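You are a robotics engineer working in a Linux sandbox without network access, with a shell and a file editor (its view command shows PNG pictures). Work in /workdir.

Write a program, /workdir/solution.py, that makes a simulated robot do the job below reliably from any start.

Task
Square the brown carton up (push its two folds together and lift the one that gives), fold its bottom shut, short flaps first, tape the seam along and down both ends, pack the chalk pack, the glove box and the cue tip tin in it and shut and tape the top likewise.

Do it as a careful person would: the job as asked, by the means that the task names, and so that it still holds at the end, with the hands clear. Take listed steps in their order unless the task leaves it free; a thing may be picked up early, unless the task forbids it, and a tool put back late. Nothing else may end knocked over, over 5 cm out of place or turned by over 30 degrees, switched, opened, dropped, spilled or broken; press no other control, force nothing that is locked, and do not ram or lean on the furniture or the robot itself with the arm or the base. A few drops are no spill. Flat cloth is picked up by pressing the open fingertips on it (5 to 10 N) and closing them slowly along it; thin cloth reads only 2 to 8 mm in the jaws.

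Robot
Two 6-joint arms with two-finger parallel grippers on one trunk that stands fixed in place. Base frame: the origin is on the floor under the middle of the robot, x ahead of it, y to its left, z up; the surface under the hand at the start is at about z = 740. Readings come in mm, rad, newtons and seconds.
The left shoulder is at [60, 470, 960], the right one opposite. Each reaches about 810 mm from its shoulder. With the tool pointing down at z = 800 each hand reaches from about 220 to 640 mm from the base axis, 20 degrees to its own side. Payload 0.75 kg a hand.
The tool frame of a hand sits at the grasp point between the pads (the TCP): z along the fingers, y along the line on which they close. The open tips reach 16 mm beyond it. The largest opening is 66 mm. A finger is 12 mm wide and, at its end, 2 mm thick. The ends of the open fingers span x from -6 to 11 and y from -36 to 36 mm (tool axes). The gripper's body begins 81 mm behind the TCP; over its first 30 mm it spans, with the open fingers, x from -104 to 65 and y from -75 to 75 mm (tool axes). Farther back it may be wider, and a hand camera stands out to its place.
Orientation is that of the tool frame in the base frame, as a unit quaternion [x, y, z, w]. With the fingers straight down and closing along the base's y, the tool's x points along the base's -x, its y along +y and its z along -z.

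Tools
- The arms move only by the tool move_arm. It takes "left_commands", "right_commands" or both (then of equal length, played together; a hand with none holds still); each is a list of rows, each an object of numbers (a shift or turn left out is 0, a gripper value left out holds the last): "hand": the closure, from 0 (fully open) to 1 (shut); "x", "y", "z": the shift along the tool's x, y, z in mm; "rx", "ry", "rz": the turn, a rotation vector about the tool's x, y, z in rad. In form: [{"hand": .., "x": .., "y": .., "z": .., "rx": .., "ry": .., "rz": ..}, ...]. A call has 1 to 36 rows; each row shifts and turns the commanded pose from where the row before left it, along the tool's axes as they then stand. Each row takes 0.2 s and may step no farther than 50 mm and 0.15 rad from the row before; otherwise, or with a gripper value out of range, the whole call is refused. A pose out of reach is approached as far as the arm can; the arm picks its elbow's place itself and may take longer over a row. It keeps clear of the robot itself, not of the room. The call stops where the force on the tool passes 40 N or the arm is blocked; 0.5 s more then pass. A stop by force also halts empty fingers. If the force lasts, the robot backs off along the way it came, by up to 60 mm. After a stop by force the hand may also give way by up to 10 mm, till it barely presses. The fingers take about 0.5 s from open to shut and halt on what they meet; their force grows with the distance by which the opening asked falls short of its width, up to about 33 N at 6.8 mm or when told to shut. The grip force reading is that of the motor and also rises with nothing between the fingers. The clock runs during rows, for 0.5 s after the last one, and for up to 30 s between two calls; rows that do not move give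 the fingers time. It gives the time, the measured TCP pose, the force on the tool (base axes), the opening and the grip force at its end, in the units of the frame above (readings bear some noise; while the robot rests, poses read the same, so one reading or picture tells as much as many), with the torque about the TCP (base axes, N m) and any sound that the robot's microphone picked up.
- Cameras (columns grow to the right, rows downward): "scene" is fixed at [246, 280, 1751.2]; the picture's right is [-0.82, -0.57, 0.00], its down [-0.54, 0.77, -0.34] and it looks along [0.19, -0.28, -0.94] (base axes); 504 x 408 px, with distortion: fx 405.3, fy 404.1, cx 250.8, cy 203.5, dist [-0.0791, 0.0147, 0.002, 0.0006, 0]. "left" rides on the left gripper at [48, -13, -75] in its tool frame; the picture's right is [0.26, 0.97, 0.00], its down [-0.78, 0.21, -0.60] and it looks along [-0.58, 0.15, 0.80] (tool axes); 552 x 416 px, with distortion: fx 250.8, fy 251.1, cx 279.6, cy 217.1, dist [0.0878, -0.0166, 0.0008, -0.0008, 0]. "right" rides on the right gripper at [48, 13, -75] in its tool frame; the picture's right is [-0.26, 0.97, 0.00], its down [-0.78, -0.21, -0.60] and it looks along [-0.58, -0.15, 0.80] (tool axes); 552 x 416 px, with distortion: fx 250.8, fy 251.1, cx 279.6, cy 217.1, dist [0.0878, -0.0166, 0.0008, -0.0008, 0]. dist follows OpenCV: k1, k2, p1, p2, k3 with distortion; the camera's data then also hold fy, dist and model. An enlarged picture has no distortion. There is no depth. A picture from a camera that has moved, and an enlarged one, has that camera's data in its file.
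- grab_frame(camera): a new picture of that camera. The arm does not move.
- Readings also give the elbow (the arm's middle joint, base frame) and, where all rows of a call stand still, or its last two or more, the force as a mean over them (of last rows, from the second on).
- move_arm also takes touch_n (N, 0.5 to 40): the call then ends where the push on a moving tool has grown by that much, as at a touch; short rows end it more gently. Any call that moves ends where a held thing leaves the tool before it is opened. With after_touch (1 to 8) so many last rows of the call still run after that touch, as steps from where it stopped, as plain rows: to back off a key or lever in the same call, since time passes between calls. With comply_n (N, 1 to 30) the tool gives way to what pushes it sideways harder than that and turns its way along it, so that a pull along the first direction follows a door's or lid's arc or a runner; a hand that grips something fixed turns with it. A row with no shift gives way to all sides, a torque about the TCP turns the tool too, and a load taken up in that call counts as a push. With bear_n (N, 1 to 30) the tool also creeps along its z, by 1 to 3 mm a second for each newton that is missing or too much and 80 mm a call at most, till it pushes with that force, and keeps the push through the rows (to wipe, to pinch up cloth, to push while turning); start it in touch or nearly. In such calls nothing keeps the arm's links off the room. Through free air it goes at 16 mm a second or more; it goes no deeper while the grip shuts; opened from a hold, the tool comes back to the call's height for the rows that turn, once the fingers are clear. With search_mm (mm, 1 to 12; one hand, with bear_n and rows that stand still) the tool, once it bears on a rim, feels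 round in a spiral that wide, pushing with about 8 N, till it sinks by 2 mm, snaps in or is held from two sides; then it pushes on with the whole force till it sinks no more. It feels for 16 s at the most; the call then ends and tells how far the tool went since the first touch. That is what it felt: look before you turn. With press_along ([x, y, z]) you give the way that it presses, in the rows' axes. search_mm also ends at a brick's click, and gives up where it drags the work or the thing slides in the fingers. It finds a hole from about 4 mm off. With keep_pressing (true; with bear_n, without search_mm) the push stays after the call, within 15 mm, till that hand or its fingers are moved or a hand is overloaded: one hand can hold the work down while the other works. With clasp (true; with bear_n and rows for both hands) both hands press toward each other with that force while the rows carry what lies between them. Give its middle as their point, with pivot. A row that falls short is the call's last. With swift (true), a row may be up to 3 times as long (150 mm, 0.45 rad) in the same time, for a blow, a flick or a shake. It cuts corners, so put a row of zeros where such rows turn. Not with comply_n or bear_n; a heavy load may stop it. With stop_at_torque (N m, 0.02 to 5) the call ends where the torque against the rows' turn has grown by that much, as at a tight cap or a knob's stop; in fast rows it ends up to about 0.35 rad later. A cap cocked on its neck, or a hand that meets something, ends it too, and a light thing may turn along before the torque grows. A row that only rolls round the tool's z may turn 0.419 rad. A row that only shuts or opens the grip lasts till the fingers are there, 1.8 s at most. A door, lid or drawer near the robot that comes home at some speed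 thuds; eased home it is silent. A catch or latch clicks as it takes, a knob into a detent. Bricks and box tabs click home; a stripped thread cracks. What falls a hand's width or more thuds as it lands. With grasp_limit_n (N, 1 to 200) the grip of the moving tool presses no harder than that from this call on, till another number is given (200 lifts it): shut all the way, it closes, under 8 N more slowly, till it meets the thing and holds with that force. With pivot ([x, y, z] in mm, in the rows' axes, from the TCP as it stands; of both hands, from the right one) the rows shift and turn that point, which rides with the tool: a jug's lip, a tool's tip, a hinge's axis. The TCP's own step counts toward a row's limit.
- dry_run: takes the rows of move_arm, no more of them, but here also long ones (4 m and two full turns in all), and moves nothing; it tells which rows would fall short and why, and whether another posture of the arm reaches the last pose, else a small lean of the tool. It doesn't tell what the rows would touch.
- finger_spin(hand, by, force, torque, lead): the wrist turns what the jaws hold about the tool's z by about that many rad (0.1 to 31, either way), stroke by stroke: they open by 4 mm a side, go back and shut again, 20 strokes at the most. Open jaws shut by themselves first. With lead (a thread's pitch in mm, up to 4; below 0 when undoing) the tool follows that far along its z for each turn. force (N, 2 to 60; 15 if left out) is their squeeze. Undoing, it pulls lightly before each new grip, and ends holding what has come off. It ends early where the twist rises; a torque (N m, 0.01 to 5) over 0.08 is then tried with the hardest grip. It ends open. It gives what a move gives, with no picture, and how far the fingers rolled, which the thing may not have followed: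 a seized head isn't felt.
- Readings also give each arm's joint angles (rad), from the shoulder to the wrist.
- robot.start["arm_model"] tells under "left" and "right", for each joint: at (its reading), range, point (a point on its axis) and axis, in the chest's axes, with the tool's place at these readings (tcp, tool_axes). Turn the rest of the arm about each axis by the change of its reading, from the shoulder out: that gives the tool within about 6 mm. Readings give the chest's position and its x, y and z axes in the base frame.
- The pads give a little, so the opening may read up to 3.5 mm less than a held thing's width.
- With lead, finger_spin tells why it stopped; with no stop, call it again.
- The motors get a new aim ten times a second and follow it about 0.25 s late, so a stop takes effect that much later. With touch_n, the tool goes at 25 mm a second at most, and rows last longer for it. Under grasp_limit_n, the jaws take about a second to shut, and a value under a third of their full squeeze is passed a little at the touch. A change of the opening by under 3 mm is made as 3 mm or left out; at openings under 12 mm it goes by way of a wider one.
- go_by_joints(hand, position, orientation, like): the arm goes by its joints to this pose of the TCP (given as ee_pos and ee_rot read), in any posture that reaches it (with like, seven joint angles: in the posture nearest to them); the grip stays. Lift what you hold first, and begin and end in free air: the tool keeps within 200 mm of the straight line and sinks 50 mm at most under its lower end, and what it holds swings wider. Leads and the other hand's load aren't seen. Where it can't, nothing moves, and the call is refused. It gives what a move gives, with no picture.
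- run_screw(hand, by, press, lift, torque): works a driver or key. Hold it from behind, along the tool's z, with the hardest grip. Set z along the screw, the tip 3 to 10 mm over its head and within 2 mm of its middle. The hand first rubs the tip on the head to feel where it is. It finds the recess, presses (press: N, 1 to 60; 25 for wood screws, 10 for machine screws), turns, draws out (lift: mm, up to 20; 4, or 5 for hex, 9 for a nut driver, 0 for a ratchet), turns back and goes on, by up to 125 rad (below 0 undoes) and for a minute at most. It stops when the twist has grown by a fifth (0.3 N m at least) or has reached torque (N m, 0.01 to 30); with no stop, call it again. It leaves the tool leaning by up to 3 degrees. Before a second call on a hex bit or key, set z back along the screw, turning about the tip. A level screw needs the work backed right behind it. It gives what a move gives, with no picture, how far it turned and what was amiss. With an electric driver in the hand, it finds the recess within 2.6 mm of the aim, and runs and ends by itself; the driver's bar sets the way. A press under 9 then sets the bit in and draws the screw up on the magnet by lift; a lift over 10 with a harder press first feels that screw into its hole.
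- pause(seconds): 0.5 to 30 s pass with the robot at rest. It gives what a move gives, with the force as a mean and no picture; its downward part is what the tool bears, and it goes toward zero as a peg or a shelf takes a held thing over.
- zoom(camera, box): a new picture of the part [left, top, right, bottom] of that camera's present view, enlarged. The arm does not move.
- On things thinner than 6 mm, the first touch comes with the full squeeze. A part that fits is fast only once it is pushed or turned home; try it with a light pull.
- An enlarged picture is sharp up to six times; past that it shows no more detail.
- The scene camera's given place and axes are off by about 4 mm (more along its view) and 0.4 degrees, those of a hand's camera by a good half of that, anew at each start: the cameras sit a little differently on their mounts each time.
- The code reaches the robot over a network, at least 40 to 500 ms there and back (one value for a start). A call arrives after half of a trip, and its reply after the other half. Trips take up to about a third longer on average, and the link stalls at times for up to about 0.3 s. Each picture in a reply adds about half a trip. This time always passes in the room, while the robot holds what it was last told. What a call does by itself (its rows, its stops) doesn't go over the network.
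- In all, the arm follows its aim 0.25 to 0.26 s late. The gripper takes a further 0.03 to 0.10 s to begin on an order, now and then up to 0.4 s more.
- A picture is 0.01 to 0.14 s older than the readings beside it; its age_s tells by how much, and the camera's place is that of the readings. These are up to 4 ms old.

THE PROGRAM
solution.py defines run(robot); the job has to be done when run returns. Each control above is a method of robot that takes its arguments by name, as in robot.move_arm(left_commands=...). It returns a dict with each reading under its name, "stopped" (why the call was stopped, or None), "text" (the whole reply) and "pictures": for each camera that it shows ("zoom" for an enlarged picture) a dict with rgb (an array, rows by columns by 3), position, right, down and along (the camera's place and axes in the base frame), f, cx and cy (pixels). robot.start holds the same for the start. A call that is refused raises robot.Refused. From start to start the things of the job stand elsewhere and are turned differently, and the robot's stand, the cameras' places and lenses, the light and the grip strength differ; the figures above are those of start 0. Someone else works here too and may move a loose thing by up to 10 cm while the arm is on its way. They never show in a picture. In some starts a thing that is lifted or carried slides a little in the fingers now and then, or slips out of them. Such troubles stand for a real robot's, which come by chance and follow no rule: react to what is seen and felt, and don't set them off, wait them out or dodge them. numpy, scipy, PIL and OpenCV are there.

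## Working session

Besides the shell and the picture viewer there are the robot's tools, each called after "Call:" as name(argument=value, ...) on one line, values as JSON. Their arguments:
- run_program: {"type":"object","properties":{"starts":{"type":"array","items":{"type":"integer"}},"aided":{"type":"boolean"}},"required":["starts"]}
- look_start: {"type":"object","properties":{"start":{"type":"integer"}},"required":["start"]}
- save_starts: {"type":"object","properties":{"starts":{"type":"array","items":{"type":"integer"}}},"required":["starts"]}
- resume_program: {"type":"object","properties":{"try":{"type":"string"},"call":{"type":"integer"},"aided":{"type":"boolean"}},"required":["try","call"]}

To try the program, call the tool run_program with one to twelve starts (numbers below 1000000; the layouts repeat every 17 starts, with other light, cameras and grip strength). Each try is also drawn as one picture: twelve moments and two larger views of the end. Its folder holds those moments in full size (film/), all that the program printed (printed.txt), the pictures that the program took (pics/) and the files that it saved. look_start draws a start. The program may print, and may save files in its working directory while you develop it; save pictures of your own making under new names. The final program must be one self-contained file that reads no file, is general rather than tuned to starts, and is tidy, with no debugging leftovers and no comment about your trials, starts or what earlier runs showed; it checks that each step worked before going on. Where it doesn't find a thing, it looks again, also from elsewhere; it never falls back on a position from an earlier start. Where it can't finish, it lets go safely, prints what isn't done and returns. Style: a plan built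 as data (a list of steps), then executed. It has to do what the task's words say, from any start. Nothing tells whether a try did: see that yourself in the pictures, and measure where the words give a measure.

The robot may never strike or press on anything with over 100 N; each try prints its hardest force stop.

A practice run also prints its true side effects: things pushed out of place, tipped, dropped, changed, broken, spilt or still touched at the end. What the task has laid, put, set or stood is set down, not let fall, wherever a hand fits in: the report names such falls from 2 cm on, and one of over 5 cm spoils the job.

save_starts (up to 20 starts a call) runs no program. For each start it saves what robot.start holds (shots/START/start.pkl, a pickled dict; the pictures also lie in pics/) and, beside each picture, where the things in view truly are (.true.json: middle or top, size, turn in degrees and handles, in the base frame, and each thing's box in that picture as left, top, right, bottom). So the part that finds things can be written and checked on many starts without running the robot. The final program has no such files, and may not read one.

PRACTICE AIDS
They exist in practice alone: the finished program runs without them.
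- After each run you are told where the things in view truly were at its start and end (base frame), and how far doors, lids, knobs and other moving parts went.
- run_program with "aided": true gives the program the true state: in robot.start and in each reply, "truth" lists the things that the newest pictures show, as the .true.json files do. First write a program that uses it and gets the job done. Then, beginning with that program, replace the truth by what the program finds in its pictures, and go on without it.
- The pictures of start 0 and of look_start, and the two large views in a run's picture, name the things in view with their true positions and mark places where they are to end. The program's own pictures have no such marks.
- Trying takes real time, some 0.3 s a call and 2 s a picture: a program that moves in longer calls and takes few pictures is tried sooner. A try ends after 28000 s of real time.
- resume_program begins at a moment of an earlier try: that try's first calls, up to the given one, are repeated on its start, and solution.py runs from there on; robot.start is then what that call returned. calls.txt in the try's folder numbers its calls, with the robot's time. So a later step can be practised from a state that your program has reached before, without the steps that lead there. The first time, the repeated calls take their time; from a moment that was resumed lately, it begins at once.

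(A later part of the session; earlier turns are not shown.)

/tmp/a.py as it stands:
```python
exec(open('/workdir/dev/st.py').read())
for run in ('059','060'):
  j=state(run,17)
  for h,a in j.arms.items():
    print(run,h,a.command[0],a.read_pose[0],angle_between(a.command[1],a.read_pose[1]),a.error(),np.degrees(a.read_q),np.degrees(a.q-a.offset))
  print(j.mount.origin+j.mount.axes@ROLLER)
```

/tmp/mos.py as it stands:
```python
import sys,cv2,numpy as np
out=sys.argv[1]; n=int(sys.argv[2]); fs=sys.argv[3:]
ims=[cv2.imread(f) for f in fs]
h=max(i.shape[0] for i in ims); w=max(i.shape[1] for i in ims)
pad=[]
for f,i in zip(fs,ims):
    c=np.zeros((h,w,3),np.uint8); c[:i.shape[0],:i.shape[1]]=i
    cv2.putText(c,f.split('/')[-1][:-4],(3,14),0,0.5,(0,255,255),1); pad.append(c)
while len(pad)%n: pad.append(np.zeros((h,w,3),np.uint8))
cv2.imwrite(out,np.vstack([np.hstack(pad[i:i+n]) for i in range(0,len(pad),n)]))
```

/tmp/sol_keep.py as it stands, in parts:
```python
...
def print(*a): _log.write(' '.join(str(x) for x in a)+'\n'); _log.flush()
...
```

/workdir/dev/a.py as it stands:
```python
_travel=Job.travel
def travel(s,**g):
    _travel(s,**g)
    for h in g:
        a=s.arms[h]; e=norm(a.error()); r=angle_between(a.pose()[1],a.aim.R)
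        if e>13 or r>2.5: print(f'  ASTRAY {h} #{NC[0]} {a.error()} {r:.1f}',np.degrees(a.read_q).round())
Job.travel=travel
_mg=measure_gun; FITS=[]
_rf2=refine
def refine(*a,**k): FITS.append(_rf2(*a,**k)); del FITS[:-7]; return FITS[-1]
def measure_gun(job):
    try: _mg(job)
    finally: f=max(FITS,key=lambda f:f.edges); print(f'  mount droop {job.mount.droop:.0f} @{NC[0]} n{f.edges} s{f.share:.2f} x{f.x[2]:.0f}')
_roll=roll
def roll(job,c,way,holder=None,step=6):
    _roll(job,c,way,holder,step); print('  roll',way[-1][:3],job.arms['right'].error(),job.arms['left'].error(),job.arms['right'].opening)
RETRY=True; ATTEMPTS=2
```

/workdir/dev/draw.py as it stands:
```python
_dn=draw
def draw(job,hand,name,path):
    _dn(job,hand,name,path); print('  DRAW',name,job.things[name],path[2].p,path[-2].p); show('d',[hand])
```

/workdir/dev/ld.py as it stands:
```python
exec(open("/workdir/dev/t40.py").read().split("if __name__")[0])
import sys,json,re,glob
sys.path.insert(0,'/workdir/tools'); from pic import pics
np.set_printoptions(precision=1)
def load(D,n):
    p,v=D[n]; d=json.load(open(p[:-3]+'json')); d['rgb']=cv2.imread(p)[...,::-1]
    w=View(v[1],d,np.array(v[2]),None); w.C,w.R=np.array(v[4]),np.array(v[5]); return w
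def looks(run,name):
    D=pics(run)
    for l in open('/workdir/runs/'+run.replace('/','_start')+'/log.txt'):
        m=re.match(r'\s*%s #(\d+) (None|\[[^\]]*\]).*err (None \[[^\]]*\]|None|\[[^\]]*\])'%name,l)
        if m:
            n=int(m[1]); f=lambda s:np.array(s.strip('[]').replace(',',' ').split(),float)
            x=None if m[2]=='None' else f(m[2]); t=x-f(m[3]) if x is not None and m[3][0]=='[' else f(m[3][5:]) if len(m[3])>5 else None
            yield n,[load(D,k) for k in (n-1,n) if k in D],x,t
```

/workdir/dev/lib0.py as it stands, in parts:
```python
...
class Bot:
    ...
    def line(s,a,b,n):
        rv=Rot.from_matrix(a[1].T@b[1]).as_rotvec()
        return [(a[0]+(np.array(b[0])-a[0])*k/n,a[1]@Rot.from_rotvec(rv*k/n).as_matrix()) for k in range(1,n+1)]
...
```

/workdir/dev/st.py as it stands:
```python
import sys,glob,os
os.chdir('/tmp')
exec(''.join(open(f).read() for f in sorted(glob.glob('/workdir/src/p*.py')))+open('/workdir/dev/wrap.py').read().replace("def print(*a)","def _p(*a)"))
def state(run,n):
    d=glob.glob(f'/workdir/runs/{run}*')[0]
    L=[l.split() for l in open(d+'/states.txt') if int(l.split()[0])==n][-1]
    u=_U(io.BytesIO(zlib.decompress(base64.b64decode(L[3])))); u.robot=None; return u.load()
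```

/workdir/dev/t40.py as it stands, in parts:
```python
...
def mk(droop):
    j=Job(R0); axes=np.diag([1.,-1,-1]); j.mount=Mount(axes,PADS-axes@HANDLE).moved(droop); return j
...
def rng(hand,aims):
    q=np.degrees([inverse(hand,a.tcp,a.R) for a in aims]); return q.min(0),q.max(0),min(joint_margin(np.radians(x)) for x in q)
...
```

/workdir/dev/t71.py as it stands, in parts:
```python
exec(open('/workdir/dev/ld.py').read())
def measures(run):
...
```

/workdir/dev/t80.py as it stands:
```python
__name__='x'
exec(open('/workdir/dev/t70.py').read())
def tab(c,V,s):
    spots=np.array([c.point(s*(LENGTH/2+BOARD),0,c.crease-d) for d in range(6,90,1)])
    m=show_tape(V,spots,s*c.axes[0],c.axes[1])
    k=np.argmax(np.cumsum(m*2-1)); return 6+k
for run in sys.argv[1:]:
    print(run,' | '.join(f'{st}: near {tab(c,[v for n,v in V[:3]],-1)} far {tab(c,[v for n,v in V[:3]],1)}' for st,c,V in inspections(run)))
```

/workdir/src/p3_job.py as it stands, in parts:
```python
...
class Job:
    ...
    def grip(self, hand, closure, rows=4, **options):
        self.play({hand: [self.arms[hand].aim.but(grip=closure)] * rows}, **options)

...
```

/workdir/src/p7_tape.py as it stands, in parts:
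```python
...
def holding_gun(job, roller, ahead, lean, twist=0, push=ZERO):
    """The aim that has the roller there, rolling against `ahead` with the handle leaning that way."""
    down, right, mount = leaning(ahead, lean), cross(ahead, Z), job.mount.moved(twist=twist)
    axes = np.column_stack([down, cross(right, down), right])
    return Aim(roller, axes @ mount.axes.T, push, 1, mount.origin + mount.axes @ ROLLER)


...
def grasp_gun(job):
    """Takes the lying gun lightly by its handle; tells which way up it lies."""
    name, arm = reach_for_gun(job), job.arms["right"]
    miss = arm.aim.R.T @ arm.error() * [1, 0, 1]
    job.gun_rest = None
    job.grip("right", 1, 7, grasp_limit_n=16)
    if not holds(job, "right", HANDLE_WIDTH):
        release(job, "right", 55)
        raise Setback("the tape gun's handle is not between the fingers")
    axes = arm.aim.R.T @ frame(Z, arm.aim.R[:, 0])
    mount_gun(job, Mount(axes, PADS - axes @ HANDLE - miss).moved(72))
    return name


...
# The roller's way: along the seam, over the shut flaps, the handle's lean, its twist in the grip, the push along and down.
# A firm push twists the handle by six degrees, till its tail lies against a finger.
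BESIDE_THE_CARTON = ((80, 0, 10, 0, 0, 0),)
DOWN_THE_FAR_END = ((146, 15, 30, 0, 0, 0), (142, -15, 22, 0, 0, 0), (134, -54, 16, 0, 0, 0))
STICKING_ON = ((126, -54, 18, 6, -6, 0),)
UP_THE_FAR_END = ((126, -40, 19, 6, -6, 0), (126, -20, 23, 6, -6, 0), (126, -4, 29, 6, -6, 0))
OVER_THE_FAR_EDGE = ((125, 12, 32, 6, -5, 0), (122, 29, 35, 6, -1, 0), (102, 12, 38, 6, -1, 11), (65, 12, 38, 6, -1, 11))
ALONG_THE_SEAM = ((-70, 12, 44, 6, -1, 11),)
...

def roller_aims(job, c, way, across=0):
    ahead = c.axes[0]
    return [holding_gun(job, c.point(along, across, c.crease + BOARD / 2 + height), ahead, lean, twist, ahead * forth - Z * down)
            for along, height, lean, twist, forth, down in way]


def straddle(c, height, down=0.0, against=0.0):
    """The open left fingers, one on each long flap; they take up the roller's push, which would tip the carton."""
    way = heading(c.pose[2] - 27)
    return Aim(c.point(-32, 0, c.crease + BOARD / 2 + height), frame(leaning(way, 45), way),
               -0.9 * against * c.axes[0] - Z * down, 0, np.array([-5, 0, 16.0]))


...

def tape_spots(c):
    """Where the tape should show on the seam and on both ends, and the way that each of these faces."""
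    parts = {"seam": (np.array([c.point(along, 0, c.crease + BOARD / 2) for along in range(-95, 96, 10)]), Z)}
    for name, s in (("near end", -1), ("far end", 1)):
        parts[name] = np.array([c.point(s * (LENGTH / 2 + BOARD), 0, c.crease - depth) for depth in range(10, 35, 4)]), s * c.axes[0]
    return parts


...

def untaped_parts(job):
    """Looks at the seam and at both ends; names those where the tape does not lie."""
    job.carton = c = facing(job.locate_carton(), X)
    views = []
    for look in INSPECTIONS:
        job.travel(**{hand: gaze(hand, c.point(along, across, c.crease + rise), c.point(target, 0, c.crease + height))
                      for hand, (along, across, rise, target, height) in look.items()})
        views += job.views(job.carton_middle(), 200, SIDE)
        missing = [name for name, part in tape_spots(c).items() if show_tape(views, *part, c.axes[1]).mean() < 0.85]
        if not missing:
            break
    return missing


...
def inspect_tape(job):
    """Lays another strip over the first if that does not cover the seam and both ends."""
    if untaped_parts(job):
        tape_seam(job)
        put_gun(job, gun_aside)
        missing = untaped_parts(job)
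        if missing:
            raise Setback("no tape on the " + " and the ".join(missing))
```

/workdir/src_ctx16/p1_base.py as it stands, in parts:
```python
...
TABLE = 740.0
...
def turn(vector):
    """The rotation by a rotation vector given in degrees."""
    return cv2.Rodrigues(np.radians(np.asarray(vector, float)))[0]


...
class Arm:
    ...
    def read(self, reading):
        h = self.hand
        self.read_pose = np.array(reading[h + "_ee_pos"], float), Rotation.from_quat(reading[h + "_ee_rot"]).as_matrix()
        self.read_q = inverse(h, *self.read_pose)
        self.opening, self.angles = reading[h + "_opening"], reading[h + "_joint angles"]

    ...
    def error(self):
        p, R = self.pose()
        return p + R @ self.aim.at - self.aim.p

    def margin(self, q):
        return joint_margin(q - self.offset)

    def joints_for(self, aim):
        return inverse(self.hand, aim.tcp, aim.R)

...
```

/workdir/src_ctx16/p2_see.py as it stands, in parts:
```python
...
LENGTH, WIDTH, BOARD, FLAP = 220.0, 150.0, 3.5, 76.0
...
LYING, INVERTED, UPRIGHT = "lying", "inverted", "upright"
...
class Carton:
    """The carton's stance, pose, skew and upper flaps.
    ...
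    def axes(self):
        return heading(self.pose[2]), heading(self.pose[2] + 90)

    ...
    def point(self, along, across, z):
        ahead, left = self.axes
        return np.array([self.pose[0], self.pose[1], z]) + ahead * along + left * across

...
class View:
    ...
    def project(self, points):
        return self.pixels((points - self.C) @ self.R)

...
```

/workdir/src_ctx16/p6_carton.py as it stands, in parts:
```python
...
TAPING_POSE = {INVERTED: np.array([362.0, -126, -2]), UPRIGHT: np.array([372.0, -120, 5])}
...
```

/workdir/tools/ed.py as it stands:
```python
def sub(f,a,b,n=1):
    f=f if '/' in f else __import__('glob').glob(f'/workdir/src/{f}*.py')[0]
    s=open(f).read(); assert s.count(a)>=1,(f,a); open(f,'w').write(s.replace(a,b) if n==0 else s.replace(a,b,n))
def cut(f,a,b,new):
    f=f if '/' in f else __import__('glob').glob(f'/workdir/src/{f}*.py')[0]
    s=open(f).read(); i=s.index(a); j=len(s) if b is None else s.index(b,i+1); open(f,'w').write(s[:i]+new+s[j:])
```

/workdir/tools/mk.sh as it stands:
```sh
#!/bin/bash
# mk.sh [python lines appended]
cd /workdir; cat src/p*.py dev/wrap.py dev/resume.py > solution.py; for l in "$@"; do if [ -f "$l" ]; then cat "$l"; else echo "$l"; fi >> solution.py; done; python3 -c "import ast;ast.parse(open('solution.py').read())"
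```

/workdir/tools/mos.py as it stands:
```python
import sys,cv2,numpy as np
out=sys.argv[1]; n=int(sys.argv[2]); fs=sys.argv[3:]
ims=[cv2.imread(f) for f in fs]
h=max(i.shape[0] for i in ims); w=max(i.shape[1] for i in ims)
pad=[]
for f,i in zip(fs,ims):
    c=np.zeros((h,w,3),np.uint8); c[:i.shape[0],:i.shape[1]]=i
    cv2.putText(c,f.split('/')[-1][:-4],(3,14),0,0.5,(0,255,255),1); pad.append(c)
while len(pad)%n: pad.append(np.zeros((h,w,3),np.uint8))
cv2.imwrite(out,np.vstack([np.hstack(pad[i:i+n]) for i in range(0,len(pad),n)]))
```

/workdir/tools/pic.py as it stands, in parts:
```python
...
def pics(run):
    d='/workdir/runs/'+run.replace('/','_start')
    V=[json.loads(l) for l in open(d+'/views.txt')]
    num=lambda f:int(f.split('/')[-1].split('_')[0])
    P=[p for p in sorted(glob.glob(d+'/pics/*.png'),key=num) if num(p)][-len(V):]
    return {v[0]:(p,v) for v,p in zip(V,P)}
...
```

Call:
resume_program(try="100_start92", call=199, aided=true)

```text
start 92: the program ran to its end; ended at 426 s after 50 calls; force stops 0; side effects: carton back bottom is still touched; carton front bottom is still touched; tape gun is still touched; picture: runs/103_start92/film.png
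truly, at the start (base frame, mm): brown carton middle [344.0, -6.0, 742.0], turned -88.0 degrees; chalk pack middle [431.0, 296.0, 753.0], turned -161.0 degrees; brown carton inside top [300.0, -8.0, 818.0], turned -88.0 degrees; glove box middle [658.0, 181.0, 756.0], turned 106.0 degrees; cue tip tin middle [549.0, -10.0, 752.0], turned -177.0 degrees; brown carton back wall middle [350.0, -156.0, 751.0], turned to 178.0 degrees (shut 90.0, open 0.0); brown carton back bottom flap middle [261.0, -159.0, 751.0], turned to 0.0 degrees (shut 90.0, open 0.0); brown carton back top flap middle [439.0, -152.0, 751.0], turned to 0.0 degrees (shut 90.0, open 0.0); brown carton left wall middle [343.0, 29.0, 748.0], turned to 2.0 degrees (shut 90.0, open 0.0); brown carton front bottom flap middle [256.0, -9.0, 742.0], turned to 0.0 degrees (shut 90.0, open 0.0); brown carton front top flap middle [433.0, -2.0, 742.0], turned to 0.0 degrees (shut 90.0, open 0.0); brown carton left bottom flap middle [258.0, 26.0, 748.0], turned to 0.0 degrees (shut 90.0, open 0.0); brown carton left top flap middle [428.0, 33.0, 748.0], turned to 0.0 degrees (shut 90.0, open 0.0); red tape gun middle [437.0, -422.0, 769.0], turned 0.0 degrees; leaflet middle [770.0, -132.0, 873.0], turned -80.0 degrees
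truly, at the end (base frame, mm): brown carton middle [356.0, -196.0, 866.0], turned -2.0 degrees; chalk pack middle [431.0, 296.0, 753.0], turned -161.0 degrees; brown carton inside top [359.0, -120.0, 911.0], turned -2.0 degrees; glove box middle [519.0, 407.0, 756.0], turned 121.0 degrees; cue tip tin middle [520.0, 227.0, 752.0], turned 169.0 degrees; brown carton left bottom flap middle [288.0, -119.0, 913.0], turned to 90.0 degrees (shut 90.0, open 0.0); brown carton front bottom flap middle [357.0, -158.0, 917.0], turned to 90.3 degrees (shut 90.0, open 0.0); brown carton back bottom flap middle [366.0, -81.0, 917.0], turned to 90.3 degrees (shut 90.0, open 0.0); brown carton left wall middle [250.0, -116.0, 866.0], turned to 87.5 degrees (shut 90.0, open 0.0); brown carton back wall middle [367.0, -43.0, 866.0], turned to 92.5 degrees (shut 90.0, open 0.0); brown carton right bottom flap middle [435.0, -121.0, 913.0], turned to 90.0 degrees (shut 90.0, open 0.0); red tape gun middle [372.0, -126.0, 1073.0], turned -2.0 degrees; brown carton right wall middle [474.0, -123.0, 866.0], turned to 87.5 degrees (shut 90.0, open 0.0); brown carton left top flap middle [250.0, -116.0, 781.0], turned to 0.0 degrees (shut 90.0, open 0.0); brown carton front top flap middle [356.0, -197.0, 778.0], turned to -1.5 degrees (shut 90.0, open 0.0); brown carton back top flap middle [367.0, -45.0, 778.0], turned to 3.3 degrees (shut 90.0, open 0.0)
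truly, parts that move: brown carton back wall turns from 90 (shut) to 0 (open) degrees: 178 at the start, 92.5 to 178 on the way, 92.5 at the end; brown carton back bottom flap turns from 90 (shut) to 0 (open) degrees: 0 at the start, 0 to 90.3 on the way, 90.3 at the end; brown carton back top flap turns from 90 (shut) to 0 (open) degrees: 0 at the start, 0 to 3.3 on the way, 3.3 at the end; brown carton left wall turns from 90 (shut) to 0 (open) degrees: 2 at the start, 2 to 87.5 on the way, 87.5 at the end; brown carton front bottom flap turns from 90 (shut) to 0 (open) degrees: 0 at the start, 0 to 90.3 on the way, 90.3 at the end; brown carton front top flap turns from 90 (shut) to 0 (open) degrees: 0 at the start, -1.5 to 0.7 on the way, -1.5 at the end; brown carton left bottom flap turns from 90 (shut) to 0 (open) degrees: 0 at the start, 0 to 90 on the way, 90 at the end; brown carton left top flap turns from 90 (shut) to 0 (open) degrees: 0 at the start, 0 to 0 on the way, 0 at the end
```

```bash
cd /workdir; d=$(ls -d runs/* | tail -1); echo $d; cut -c1-150 $d/log.txt; ls $d/pics | grep png | tail -n 18 | tr '\n' ' '
```

```text
runs/103_start92
== 6 tape the bottom t=364 #200
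  carton #203 [ 361.2 -127.4   -2.5   91.5   56.5   88.    52.7   88. ] n303 s0.94 d1.3  err [ 2.5 -4.1 -0.5]  bB=53 fB=53 lB=89 rB=90 bW=93 lW=87
  tape gun #206 [ 433.5 -427.1    0.5] m1938 err [-3.5 -5.1  0.5] 
  tape gun #209 [ 433.  -425.2    0.6] m1749 err [-4.  -3.2  0.6] 
  mount droop 79 @218 n79 s0.95 x2
  carton #221 [ 358.1 -128.2   -2.4   91.7   51.4   88.    51.2   88. ] n168 s0.88 d0.8  err [-0.6 -5.  -0.4]  bB=53 fB=53 lB=89 rB=90 bW=93 lW=87
  roll 226 (126, -54, 18) [-0.7 -0.   0.1] [-1.2 -1.7 -2. ] 23.0 [ 5.5 -1.1 -6.4]
      228 [492.0, -129.0, 1019.0] -2.0 91 [307.0, 125.0, 58.0] [ 358.7 -120.3   -2. ] 90
  roll 229 (126, -40, 19) [-2.  -3.6 -7. ] [-1.4 -1.4 -2. ] 23.0 [ 9.9  0.7 -7.8]
      231 [490.0, -132.0, 1027.0] -3.0 91 [307.0, 125.0, 58.0] [ 358.7 -120.3   -2. ] 90
  SOUND heard 413.0 rip
  roll 232 (126, -20, 23) [-2.4 -2.7 -7.8] [-1.4 -1.3 -2. ] 23.0 [14.1  6.8  0.3]
      234 [478.0, -130.0, 1045.0] -3.0 90 [307.0, 125.0, 58.0] [ 358.7 -120.3   -2. ] 90
  SOUND heard 415.3 rip
  roll 235 (126, -4, 29) [-2.  -3.  -7.3] [-1.4 -1.3 -2. ] 23.0 [12.4  6.6  0.4]
      237 [462.0, -130.0, 1060.0] -3.0 91 [307.0, 125.0, 58.0] [ 358.7 -120.3   -2. ] 90
  SOUND heard 417.3 rip
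  roll 238 (125, 12, 32) [-16.2  10.4  -3.3] [-1.2 -1.2 -2. ] 22.7 [4.9 5.6 2.8]
      240 [439.0, -118.0, 1078.0] -1.0 91 [307.0, 125.0, 58.0] [ 358.7 -119.3   -2. ] 90
  roll 241 (122, 29, 35) [-5.4  2.8 -7.1] [-1.3 -1.1 -2.1] 21.9 [6.1 6.3 0.5]
      243 [433.0, -123.0, 1082.0] -3.0 90 [307.0, 125.0, 58.0] [ 358.7 -120.3   -2. ] 90
  SOUND heard 422.1 rip
  roll 244 (102, 12, 38) [-8.1  3.2  1.4] [-1.1 -0.9 -2.3] 22.1 [2.7 3.5 7.9]
      246 [405.0, -125.0, 1075.0] -2.0 90 [307.0, 125.0, 58.0] [ 358.7 -119.3   -2. ] 90
  SOUND heard 424.9 rip
  roll 247 (65, 12, 38) [-8.  -2.3 -3.8] [-1.2 -0.9 -2.3] 22.7 [3.9 4.4 5.8]
      249 [372.0, -126.0, 1073.0] -2.0 91 [307.0, 125.0, 58.0] [ 358.7 -119.3   -2. ] 90
carry_out <succeeds <tape_seam <lay_tape <roll 
EXC KeyError
257_left.png 262_right.png 264_zoom.png 265_right.png 267_zoom.png 268_right.png 270_zoom.png 271_right.png 273_zoom.png 274_right.png 276_zoom.png 277_right.png 279_zoom.png 280_right.png 282_zoom.png 283_right.png 285_zoom.png 286_right.png 
```

```bash
cd /workdir; python3 - <<'E'
exec(open('tools/ed.py').read())
sub('p7','STICKING_ON = ((126, -54, 18, 6, -6, 0),)','STICKING_ON = ((126, -54, 18, 6, -8, 0),)')
sub('p7','((126, -40, 19, 6, -6, 0), (126, -20, 23, 6, -6, 0)','((126, -40, 19, 6, -8, 0), (126, -20, 23, 6, -7, 0)')
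sub('p7','def tape_spots(c):','def tape_spots(c, tab=34):')
sub('p7','for depth in range(10, 35, 4)]','for depth in range(10, tab + 1, 4)]')
sub('p7','def untaped_parts(job):\n    """Looks at the seam and at both ends; names those where the tape does not lie."""','def untaped_parts(job, tab):\n    """Looks at the seam and that far down both ends; names those where the tape does not lie."""')
sub('p7','in tape_spots(c).items()','in tape_spots(c, tab).items()')
sub('p7','    if untaped_parts(job):','    if untaped_parts(job, 46):')
sub('p7','missing = untaped_parts(job)','missing = untaped_parts(job, 34)')
E
cat > dev/split.py <<'E'
def roll(job,c,way,holder=None,step=6):
    if len(way)<6 or way[0][0]<0: return _roll(job,c,way,holder,step)
    for w in way:
        _roll(job,c,[w],holder,step); print('  roll',w[:3],job.arms['right'].error(),job.arms['left'].error(),job.arms['right'].opening,np.array(job.robot.last['right_ft_force']))
E
tools/mk.sh dev/a.py dev/split.py "LAST=8"
```

```text
(no output)
```

Call:
resume_program(try="100_start92", call=199, aided=true)

```text
start 92: the program ran to its end; ended at 615 s after 122 calls; force stops 0; side effects: none; picture: runs/104_start92/film.png
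truly, at the start (base frame, mm): brown carton middle [344.0, -6.0, 742.0], turned -88.0 degrees; chalk pack middle [431.0, 296.0, 753.0], turned -161.0 degrees; brown carton inside top [300.0, -8.0, 818.0], turned -88.0 degrees; glove box middle [658.0, 181.0, 756.0], turned 106.0 degrees; cue tip tin middle [549.0, -10.0, 752.0], turned -177.0 degrees; brown carton back wall middle [350.0, -156.0, 751.0], turned to 178.0 degrees (shut 90.0, open 0.0); brown carton back bottom flap middle [261.0, -159.0, 751.0], turned to 0.0 degrees (shut 90.0, open 0.0); brown carton back top flap middle [439.0, -152.0, 751.0], turned to 0.0 degrees (shut 90.0, open 0.0); brown carton left wall middle [343.0, 29.0, 748.0], turned to 2.0 degrees (shut 90.0, open 0.0); brown carton front bottom flap middle [256.0, -9.0, 742.0], turned to 0.0 degrees (shut 90.0, open 0.0); brown carton front top flap middle [433.0, -2.0, 742.0], turned to 0.0 degrees (shut 90.0, open 0.0); brown carton left bottom flap middle [258.0, 26.0, 748.0], turned to 0.0 degrees (shut 90.0, open 0.0); brown carton left top flap middle [428.0, 33.0, 748.0], turned to 0.0 degrees (shut 90.0, open 0.0); red tape gun middle [437.0, -422.0, 769.0], turned 0.0 degrees; leaflet middle [770.0, -132.0, 873.0], turned -80.0 degrees
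truly, at the end (base frame, mm): brown carton middle [361.0, -193.0, 866.0], turned 0.0 degrees; chalk pack middle [431.0, 296.0, 753.0], turned -161.0 degrees; brown carton inside top [360.0, -117.0, 911.0], turned 0.0 degrees; glove box middle [519.0, 407.0, 756.0], turned 121.0 degrees; cue tip tin middle [520.0, 227.0, 752.0], turned 169.0 degrees; brown carton right bottom flap middle [437.0, -115.0, 913.0], turned to 90.1 degrees (shut 90.0, open 0.0); brown carton right wall middle [475.0, -116.0, 866.0], turned to 87.4 degrees (shut 90.0, open 0.0); brown carton left bottom flap middle [290.0, -118.0, 913.0], turned to 90.2 degrees (shut 90.0, open 0.0); brown carton left wall middle [252.0, -117.0, 866.0], turned to 87.4 degrees (shut 90.0, open 0.0); brown carton back bottom flap middle [367.0, -78.0, 917.0], turned to 90.3 degrees (shut 90.0, open 0.0); brown carton front bottom flap middle [360.0, -155.0, 917.0], turned to 90.3 degrees (shut 90.0, open 0.0); brown carton back wall middle [367.0, -40.0, 866.0], turned to 92.6 degrees (shut 90.0, open 0.0); brown carton right top flap middle [475.0, -116.0, 782.0], turned to -0.0 degrees (shut 90.0, open 0.0); brown carton left top flap middle [252.0, -117.0, 782.0], turned to 0.0 degrees (shut 90.0, open 0.0); leaflet middle [770.0, -132.0, 873.0], turned -80.0 degrees; brown carton front top flap middle [361.0, -193.0, 778.0], turned to 1.0 degrees (shut 90.0, open 0.0)
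truly, parts that move: brown carton back wall turns from 90 (shut) to 0 (open) degrees: 178 at the start, 92.6 to 178 on the way, 92.6 at the end; brown carton back bottom flap turns from 90 (shut) to 0 (open) degrees: 0 at the start, 0 to 90.3 on the way, 90.3 at the end; brown carton back top flap turns from 90 (shut) to 0 (open) degrees: 0 at the start, -1.5 to 3.8 on the way, 0.8 at the end; brown carton left wall turns from 90 (shut) to 0 (open) degrees: 2 at the start, 2 to 87.4 on the way, 87.4 at the end; brown carton front bottom flap turns from 90 (shut) to 0 (open) degrees: 0 at the start, 0 to 90.3 on the way, 90.3 at the end; brown carton front top flap turns from 90 (shut) to 0 (open) degrees: 0 at the start, -1.7 to 3.7 on the way, 1 at the end; brown carton left bottom flap turns from 90 (shut) to 0 (open) degrees: 0 at the start, 0 to 90.2 on the way, 90.2 at the end; brown carton left top flap turns from 90 (shut) to 0 (open) degrees: 0 at the start, 0 to 0 on the way, 0 at the end
```

```bash
cd /workdir; d=$(ls -d runs/* | tail -1); echo $d; cut -c1-130 $d/log.txt | tail -n +5; python3 dev/t80.py $(basename $d | sed 's/_start/\//')
```

```text
runs/104_start92
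  mount droop 78 @218 n79 s0.95 x3
  carton #221 [ 357.9 -128.3   -2.4   91.7   51.4   88.    51.2   88. ] n168 s0.89 d0.8  err [-0.8 -5.  -0.4]  bB=53 fB=53 lB=89 r
  roll (126, -54, 18) [-0.9  0.1 -1.4] [-0.7 -1.1 -1.7] 23.0 [10.5  1.  -4.9]
  roll (126, -40, 19) [-2.9 -3.9 -6.7] [-0.7 -0.8 -1.7] 23.0 [ 9.7  1.5 -7.9]
  SOUND heard 411.1 rip
  roll (126, -20, 23) [-3.6 -3.4 -9.5] [-0.5 -1.3 -1.8] 23.0 [15.   6.9 -0.3]
  SOUND heard 412.8 rip
  roll (126, -4, 29) [-3.1 -3.2 -8.9] [-0.6 -1.4 -1.8] 23.0 [13.4  6.  -0.6]
  SOUND heard 414.1 rip
  roll (125, 12, 32) [-13.4   7.7  -4.5] [-0.4 -1.3 -1.9] 22.7 [6.6 4.9 2.2]
  roll (122, 29, 35) [-4.4  1.8 -7.6] [-0.4 -1.1 -2. ] 21.9 [ 5.5  6.8 -0.9]
  SOUND heard 417.8 rip
  roll (102, 12, 38) [-8.8  3.   0.8] [-0.3 -0.7 -2.1] 22.4 [1.8 3.8 8. ]
  SOUND heard 419.9 rip
  roll (65, 12, 38) [-8.  -3.6 -3.5] [-0.4 -0.7 -2.1] 22.7 [4.1 4.6 5.4]
  SOUND heard 432.1 rip, rip, rip, rip
  SOUND heard 443.2 rip, rip
  SOUND heard 447.3 snap
== 7 lay the tape gun down t=457 #240
  tape gun #248 [ 447.3 -434.    -2.8] m2080 err [-1.7 -4.   0.2] 
== 8 check the bottom's tape t=477 #248
  carton #252 [ 361.1 -123.6   -1.7   91.6   90.    90.    90.    90. ] n290 s0.84 d1.3  err [ 2.8 -4.3 -0.7]  bB=90 fB=90 lB=90 r
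  carton #268 [ 360.3 -123.2   -1.6   91.3   90.    90.    90.    90. ] n337 s0.86 d1.2  err [ 2.  -4.  -0.6]  bB=90 fB=90 lB=90 r
  tape gun #271 [ 446.6 -435.4   -2.6] m2162 err [-2.4 -5.4  0.4] 
  tape gun #274 [ 445.6 -433.2   -2.7] m1835 err [-3.4 -3.2  0.3] 
  mount droop 83 @283 n79 s0.93 x1
  carton #286 [ 357.7 -123.1   -1.9   91.6   90.    90.    90.    90. ] n120 s0.84 d1.0  err [-0.6 -3.8 -0.9]  bB=90 fB=90 lB=90 r
  roll (126, -54, 18) [ 0.3 -1.2 -3.3] [-0.2 -0.9 -2. ] 23.0 [  4.1  -4.1 -10.1]
  roll (126, -40, 19) [-1.5 -5.2 -8.1] [-0.2 -1.  -2. ] 23.0 [10.9  0.7 -9.2]
  roll (126, -20, 23) [-3.3 -5.8 -8.9] [-0.1 -1.  -2. ] 23.0 [15.6  7.6  0.7]
  SOUND heard 542.4 rip
  roll (126, -4, 29) [-2.8 -2.8 -8. ] [-0.1 -0.9 -2.1] 23.0 [12.4  7.1  0. ]
  roll (125, 12, 32) [-9.6  5.  -4.4] [ 0.1 -0.6 -2.1] 23.0 [7.2 6.2 2.1]
  SOUND heard 545.2 rip
  roll (122, 29, 35) [-5.3  1.3 -7.5] [-0.   0.1 -2.1] 21.9 [6.1 6.8 0.6]
  roll (102, 12, 38) [-8.4  3.   1.3] [ 0.1  0.1 -2.2] 22.4 [1.5 3.3 8.3]
  SOUND heard 549.4 rip
  roll (65, 12, 38) [-5.7 -2.2 -1.6] [ 0.1  0.1 -2.2] 22.7 [3.  4.5 7.1]
  SOUND heard 561.6 rip, rip, rip, rip
  SOUND heard 572.5 rip, rip
  SOUND heard 576.4 snap
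  tape gun #313 [ 446.  -433.5   -2.6] m2124 err [-3.  -5.5  0.4] 
  carton #317 [ 363.  -121.1   -0.4   91.6   90.    90.    90.    90. ] n308 s0.86 d1.2  err [ 2.  -4.9 -0.4]  bB=90 fB=90 lB=90 r
== end t=614 #321
104/92 8: near 68 far 39
```

```bash
cd /workdir; d=runs/103_start92/pics; ls $d | grep png | tail -n 32 | head -14 | tr '\n' ' '; python3 tools/mos.py /tmp/m.png 3 $d/264_zoom.png $d/265_right.png $d/270_zoom.png $d/271_right.png $(ls $d/*zoom.png | tail -n 11 | head -1) $(ls $d/*right.png | tail -n 12 | head -1)
```

```text
234_right.png 235_scene.png 236_zoom.png 237_left.png 238_right.png 240_zoom.png 241_right.png 243_zoom.png 244_right.png 246_zoom.png 247_right.png 254_right.png 256_zoom.png 257_left.png 
```

View /tmp/m.png

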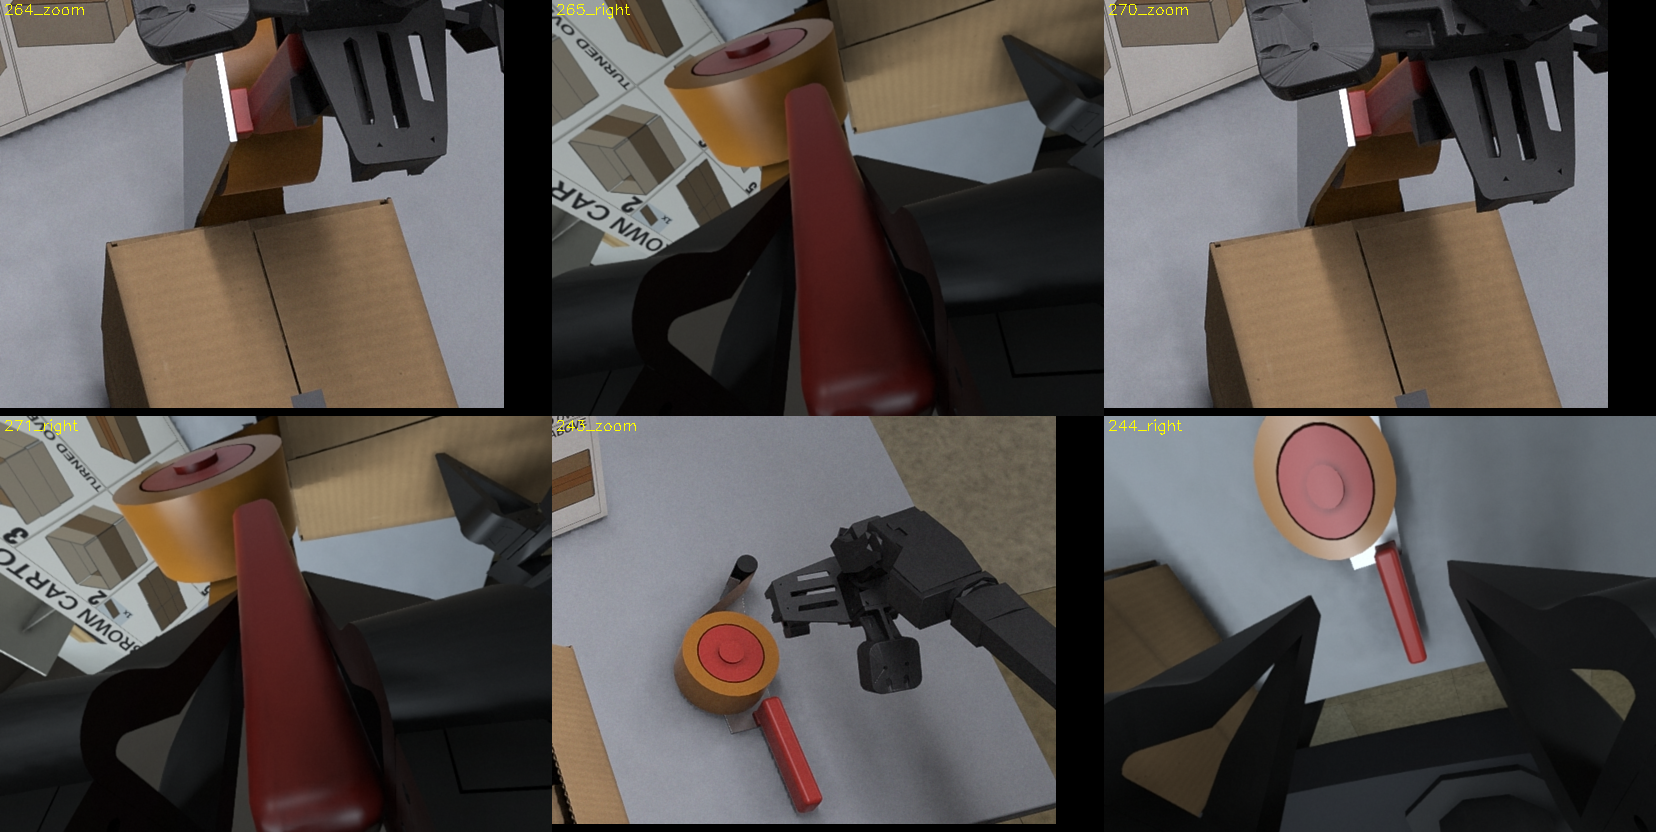

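```bash
cd /workdir; cat > dev/t82.py <<'E'
__name__='x'
exec(open('/workdir/dev/ld.py').read())
out=[]
for run in ('100/92','100/84','100/89'):
  for n,V,x,t in list(looks(run,'tape gun'))[1:2]:
    for v in V:
        u,w=np.meshgrid(np.arange(-60,190,.5),np.arange(80,-90,-.5))
        P=np.stack([u,w,np.full_like(u,3)],-1)@turn(Z*x[2]).T+[x[0],x[1],TABLE]
        px=v.project(P.reshape(-1,3)).reshape(*u.shape,2).astype(np.float32)
        D=pics(run); k=n-1 if v.camera=='scene' else n
        im=cv2.remap(cv2.imread(D[k][0]),px[...,0],px[...,1],cv2.INTER_CUBIC); im=np.clip(im*1.3,0,255).astype(np.uint8)
        for gx in range(-50,190,50): cv2.line(im,(int((gx+60)*2),0),(int((gx+60)*2),8),(0,255,255)); cv2.putText(im,str(gx),(int((gx+60)*2),20),0,.4,(0,255,255))
        for gy in range(-80,80,20): cv2.line(im,(0,int((80-gy)*2)),(8,int((80-gy)*2)),(0,255,255)); cv2.putText(im,str(gy),(10,int((80-gy)*2)),0,.4,(0,255,255))
        cv2.circle(im,(int((142+60)*2),int((80+51)*2)),24,(0,255,0)); out.append(im)
cv2.imwrite('/tmp/m.png',np.vstack([np.hstack(out[0::2]),np.hstack(out[1::2])]))
E
python3 dev/t82.py
```

```text
(no output)
```

View /tmp/m.png

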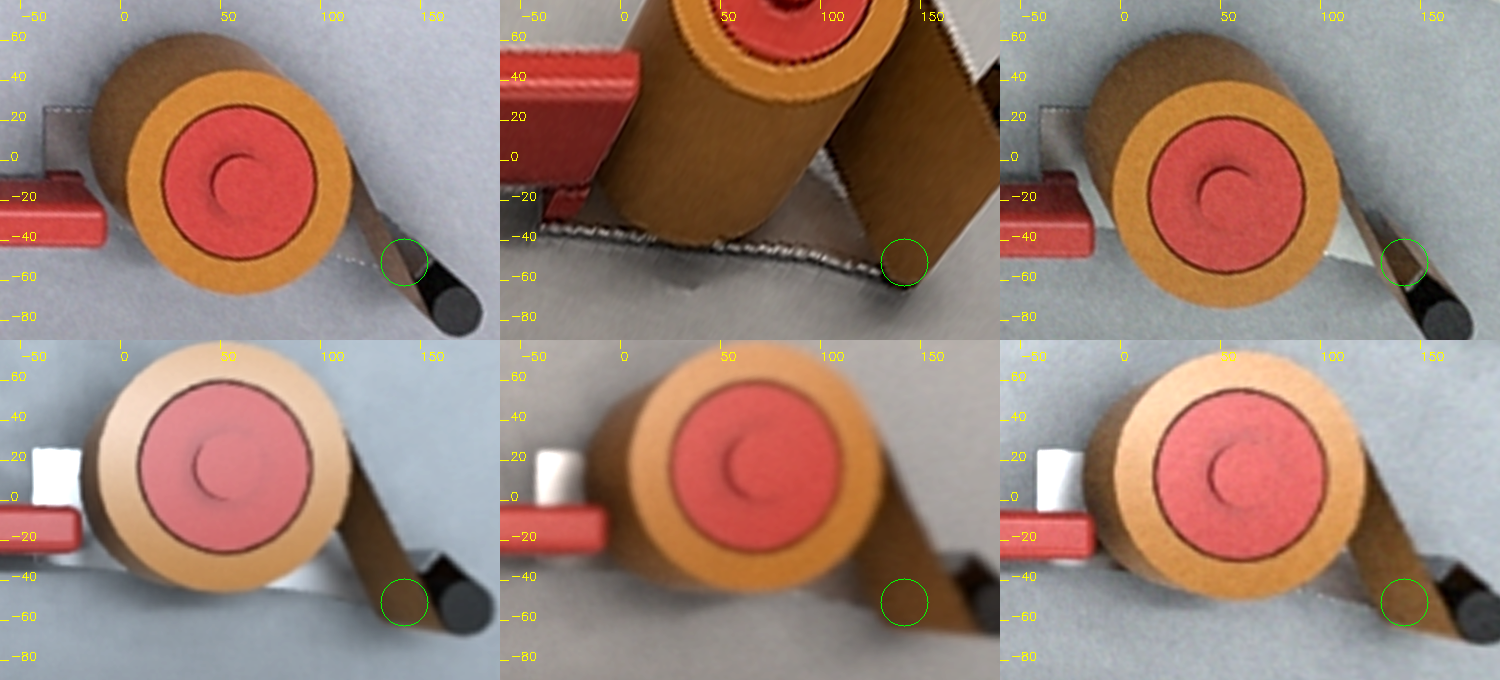

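```bash
cd /workdir; cat > dev/t81.py <<'E'
__name__='x'
exec(open('/workdir/dev/t40.py').read())
for st in (INVERTED,UPRIGHT):
  for way in ((134,-40,15,0,0,0),(146,15,30,0,0,0),(142,-15,24,0,0,0),(137,-48,19,0,0,0),(126,-48,13,6,-7,0),(126,-30,14,6,-7,0),(126,-30,15,6,-7,0),(126,-15,19,6,-6,0),(126,-2,27,6,-6,0)):
    R=[]
    for d in (70,78,84,88):
      j=mk(d); m=[]
      for dx,dy,dr in itertools.product((-12,0,12),(-12,0,12),(-5,5)):
        c=Carton(st,TAPING_POSE[st]+[dx,dy,dr]); a=roller_aims(j,c,[way]); m.append(rng('right',a))
      w=min(m,key=lambda r:r[2]); R.append(f'{w[2]:.0f} (nom {rng("right",roller_aims(j,Carton(st,TAPING_POSE[st]),[way]))[2]:.0f})')
    print(st,way,R)
E
python3 dev/t81.py
```

```text
inverted (134, -40, 15, 0, 0, 0) ['25 (nom 36)', '12 (nom 26)', '-11 (nom 17)', '-11 (nom 8)']
inverted (146, 15, 30, 0, 0, 0) ['46 (nom 51)', '39 (nom 44)', '31 (nom 38)', '25 (nom 34)']
inverted (142, -15, 24, 0, 0, 0) ['40 (nom 47)', '32 (nom 40)', '25 (nom 33)', '20 (nom 28)']
inverted (137, -48, 19, 0, 0, 0) ['38 (nom 46)', '29 (nom 38)', '22 (nom 32)', '15 (nom 26)']
inverted (126, -48, 13, 6, -7, 0) ['11 (nom 27)', '-11 (nom 14)', '-11 (nom -4)', '-11 (nom -11)']
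inverted (126, -30, 14, 6, -7, 0) ['6 (nom 24)', '-11 (nom 9)', '-11 (nom -11)', '-11 (nom -11)']
inverted (126, -30, 15, 6, -7, 0) ['12 (nom 27)', '-11 (nom 14)', '-11 (nom -5)', '-11 (nom -11)']
inverted (126, -15, 19, 6, -6, 0) ['22 (nom 33)', '8 (nom 22)', '-11 (nom 12)', '-11 (nom 0)']
inverted (126, -2, 27, 6, -6, 0) ['41 (nom 48)', '33 (nom 40)', '26 (nom 33)', '19 (nom 28)']
upright (134, -40, 15, 0, 0, 0) ['35 (nom 45)', '27 (nom 38)', '20 (nom 32)', '15 (nom 27)']
upright (146, 15, 30, 0, 0, 0) ['45 (nom 46)', '52 (nom 54)', '48 (nom 53)', '44 (nom 50)']
upright (142, -15, 24, 0, 0, 0) ['49 (nom 51)', '45 (nom 52)', '41 (nom 47)', '37 (nom 44)']
upright (137, -48, 19, 0, 0, 0) ['46 (nom 52)', '40 (nom 48)', '35 (nom 43)', '31 (nom 40)']
upright (126, -48, 13, 6, -7, 0) ['23 (nom 36)', '12 (nom 28)', '-4 (nom 20)', '-11 (nom 13)']
upright (126, -30, 14, 6, -7, 0) ['22 (nom 35)', '10 (nom 26)', '-11 (nom 18)', '-11 (nom 11)']
upright (126, -30, 15, 6, -7, 0) ['26 (nom 38)', '16 (nom 29)', '4 (nom 22)', '-11 (nom 16)']
upright (126, -15, 19, 6, -6, 0) ['35 (nom 44)', '27 (nom 37)', '20 (nom 31)', '15 (nom 26)']
upright (126, -2, 27, 6, -6, 0) ['53 (nom 54)', '47 (nom 53)', '42 (nom 48)', '38 (nom 45)']
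```

```bash
cd /workdir; python3 - <<'E'
exec(open('tools/ed.py').read())
cut('p7','DOWN_THE_FAR_END = ','OVER_THE_FAR_EDGE','''DOWN_THE_FAR_END = ((146, 15, 30, 0, 0, 0), (142, -15, 22, 0, 0, 0), (134, -46, 12, 0, 0, 0))
STICKING_ON = ((126, -46, 13, 6, -7, 0),)
UP_THE_FAR_END = ((126, -30, 15, 6, -7, 0), (126, -16, 20, 6, -6, 0), (126, -3, 28, 6, -6, 0))
''')
sub('p7','''# A firm push twists the handle by six degrees, till its tail lies against a finger.
''','''# A firm push twists the handle by six degrees, till its tail lies against a finger.
# Low on the far end the handle must stay steep, or the gun's side plate meets the edge and lifts the roller off.
''')
cut('p7','def roller_aims','def straddle','''def roller_aims(job, c, way, across=0):
    """The aims along a way, with the handle leaning farther where the arm would not reach."""
    arm, ahead, aims = job.arms["right"], c.axes[0], []
    for along, height, lean, twist, forth, down in way:
        roller = c.point(along, across, c.crease + BOARD / 2 + height)
        options = [holding_gun(job, roller, ahead, lean + more, twist, ahead * forth - Z * down) for more in range(9)]
        aims.append(max(options, key=lambda aim: min(arm.margin(arm.joints_for(aim)), 6)))
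    return aims


''')
sub('p7','job.grip("right", 1, 7, grasp_limit_n=16)','job.grip("right", 1, 7, grasp_limit_n=22)')
E
tools/mk.sh dev/a.py dev/draw.py "ATTEMPTS=3"
```

```text
(no output)
```

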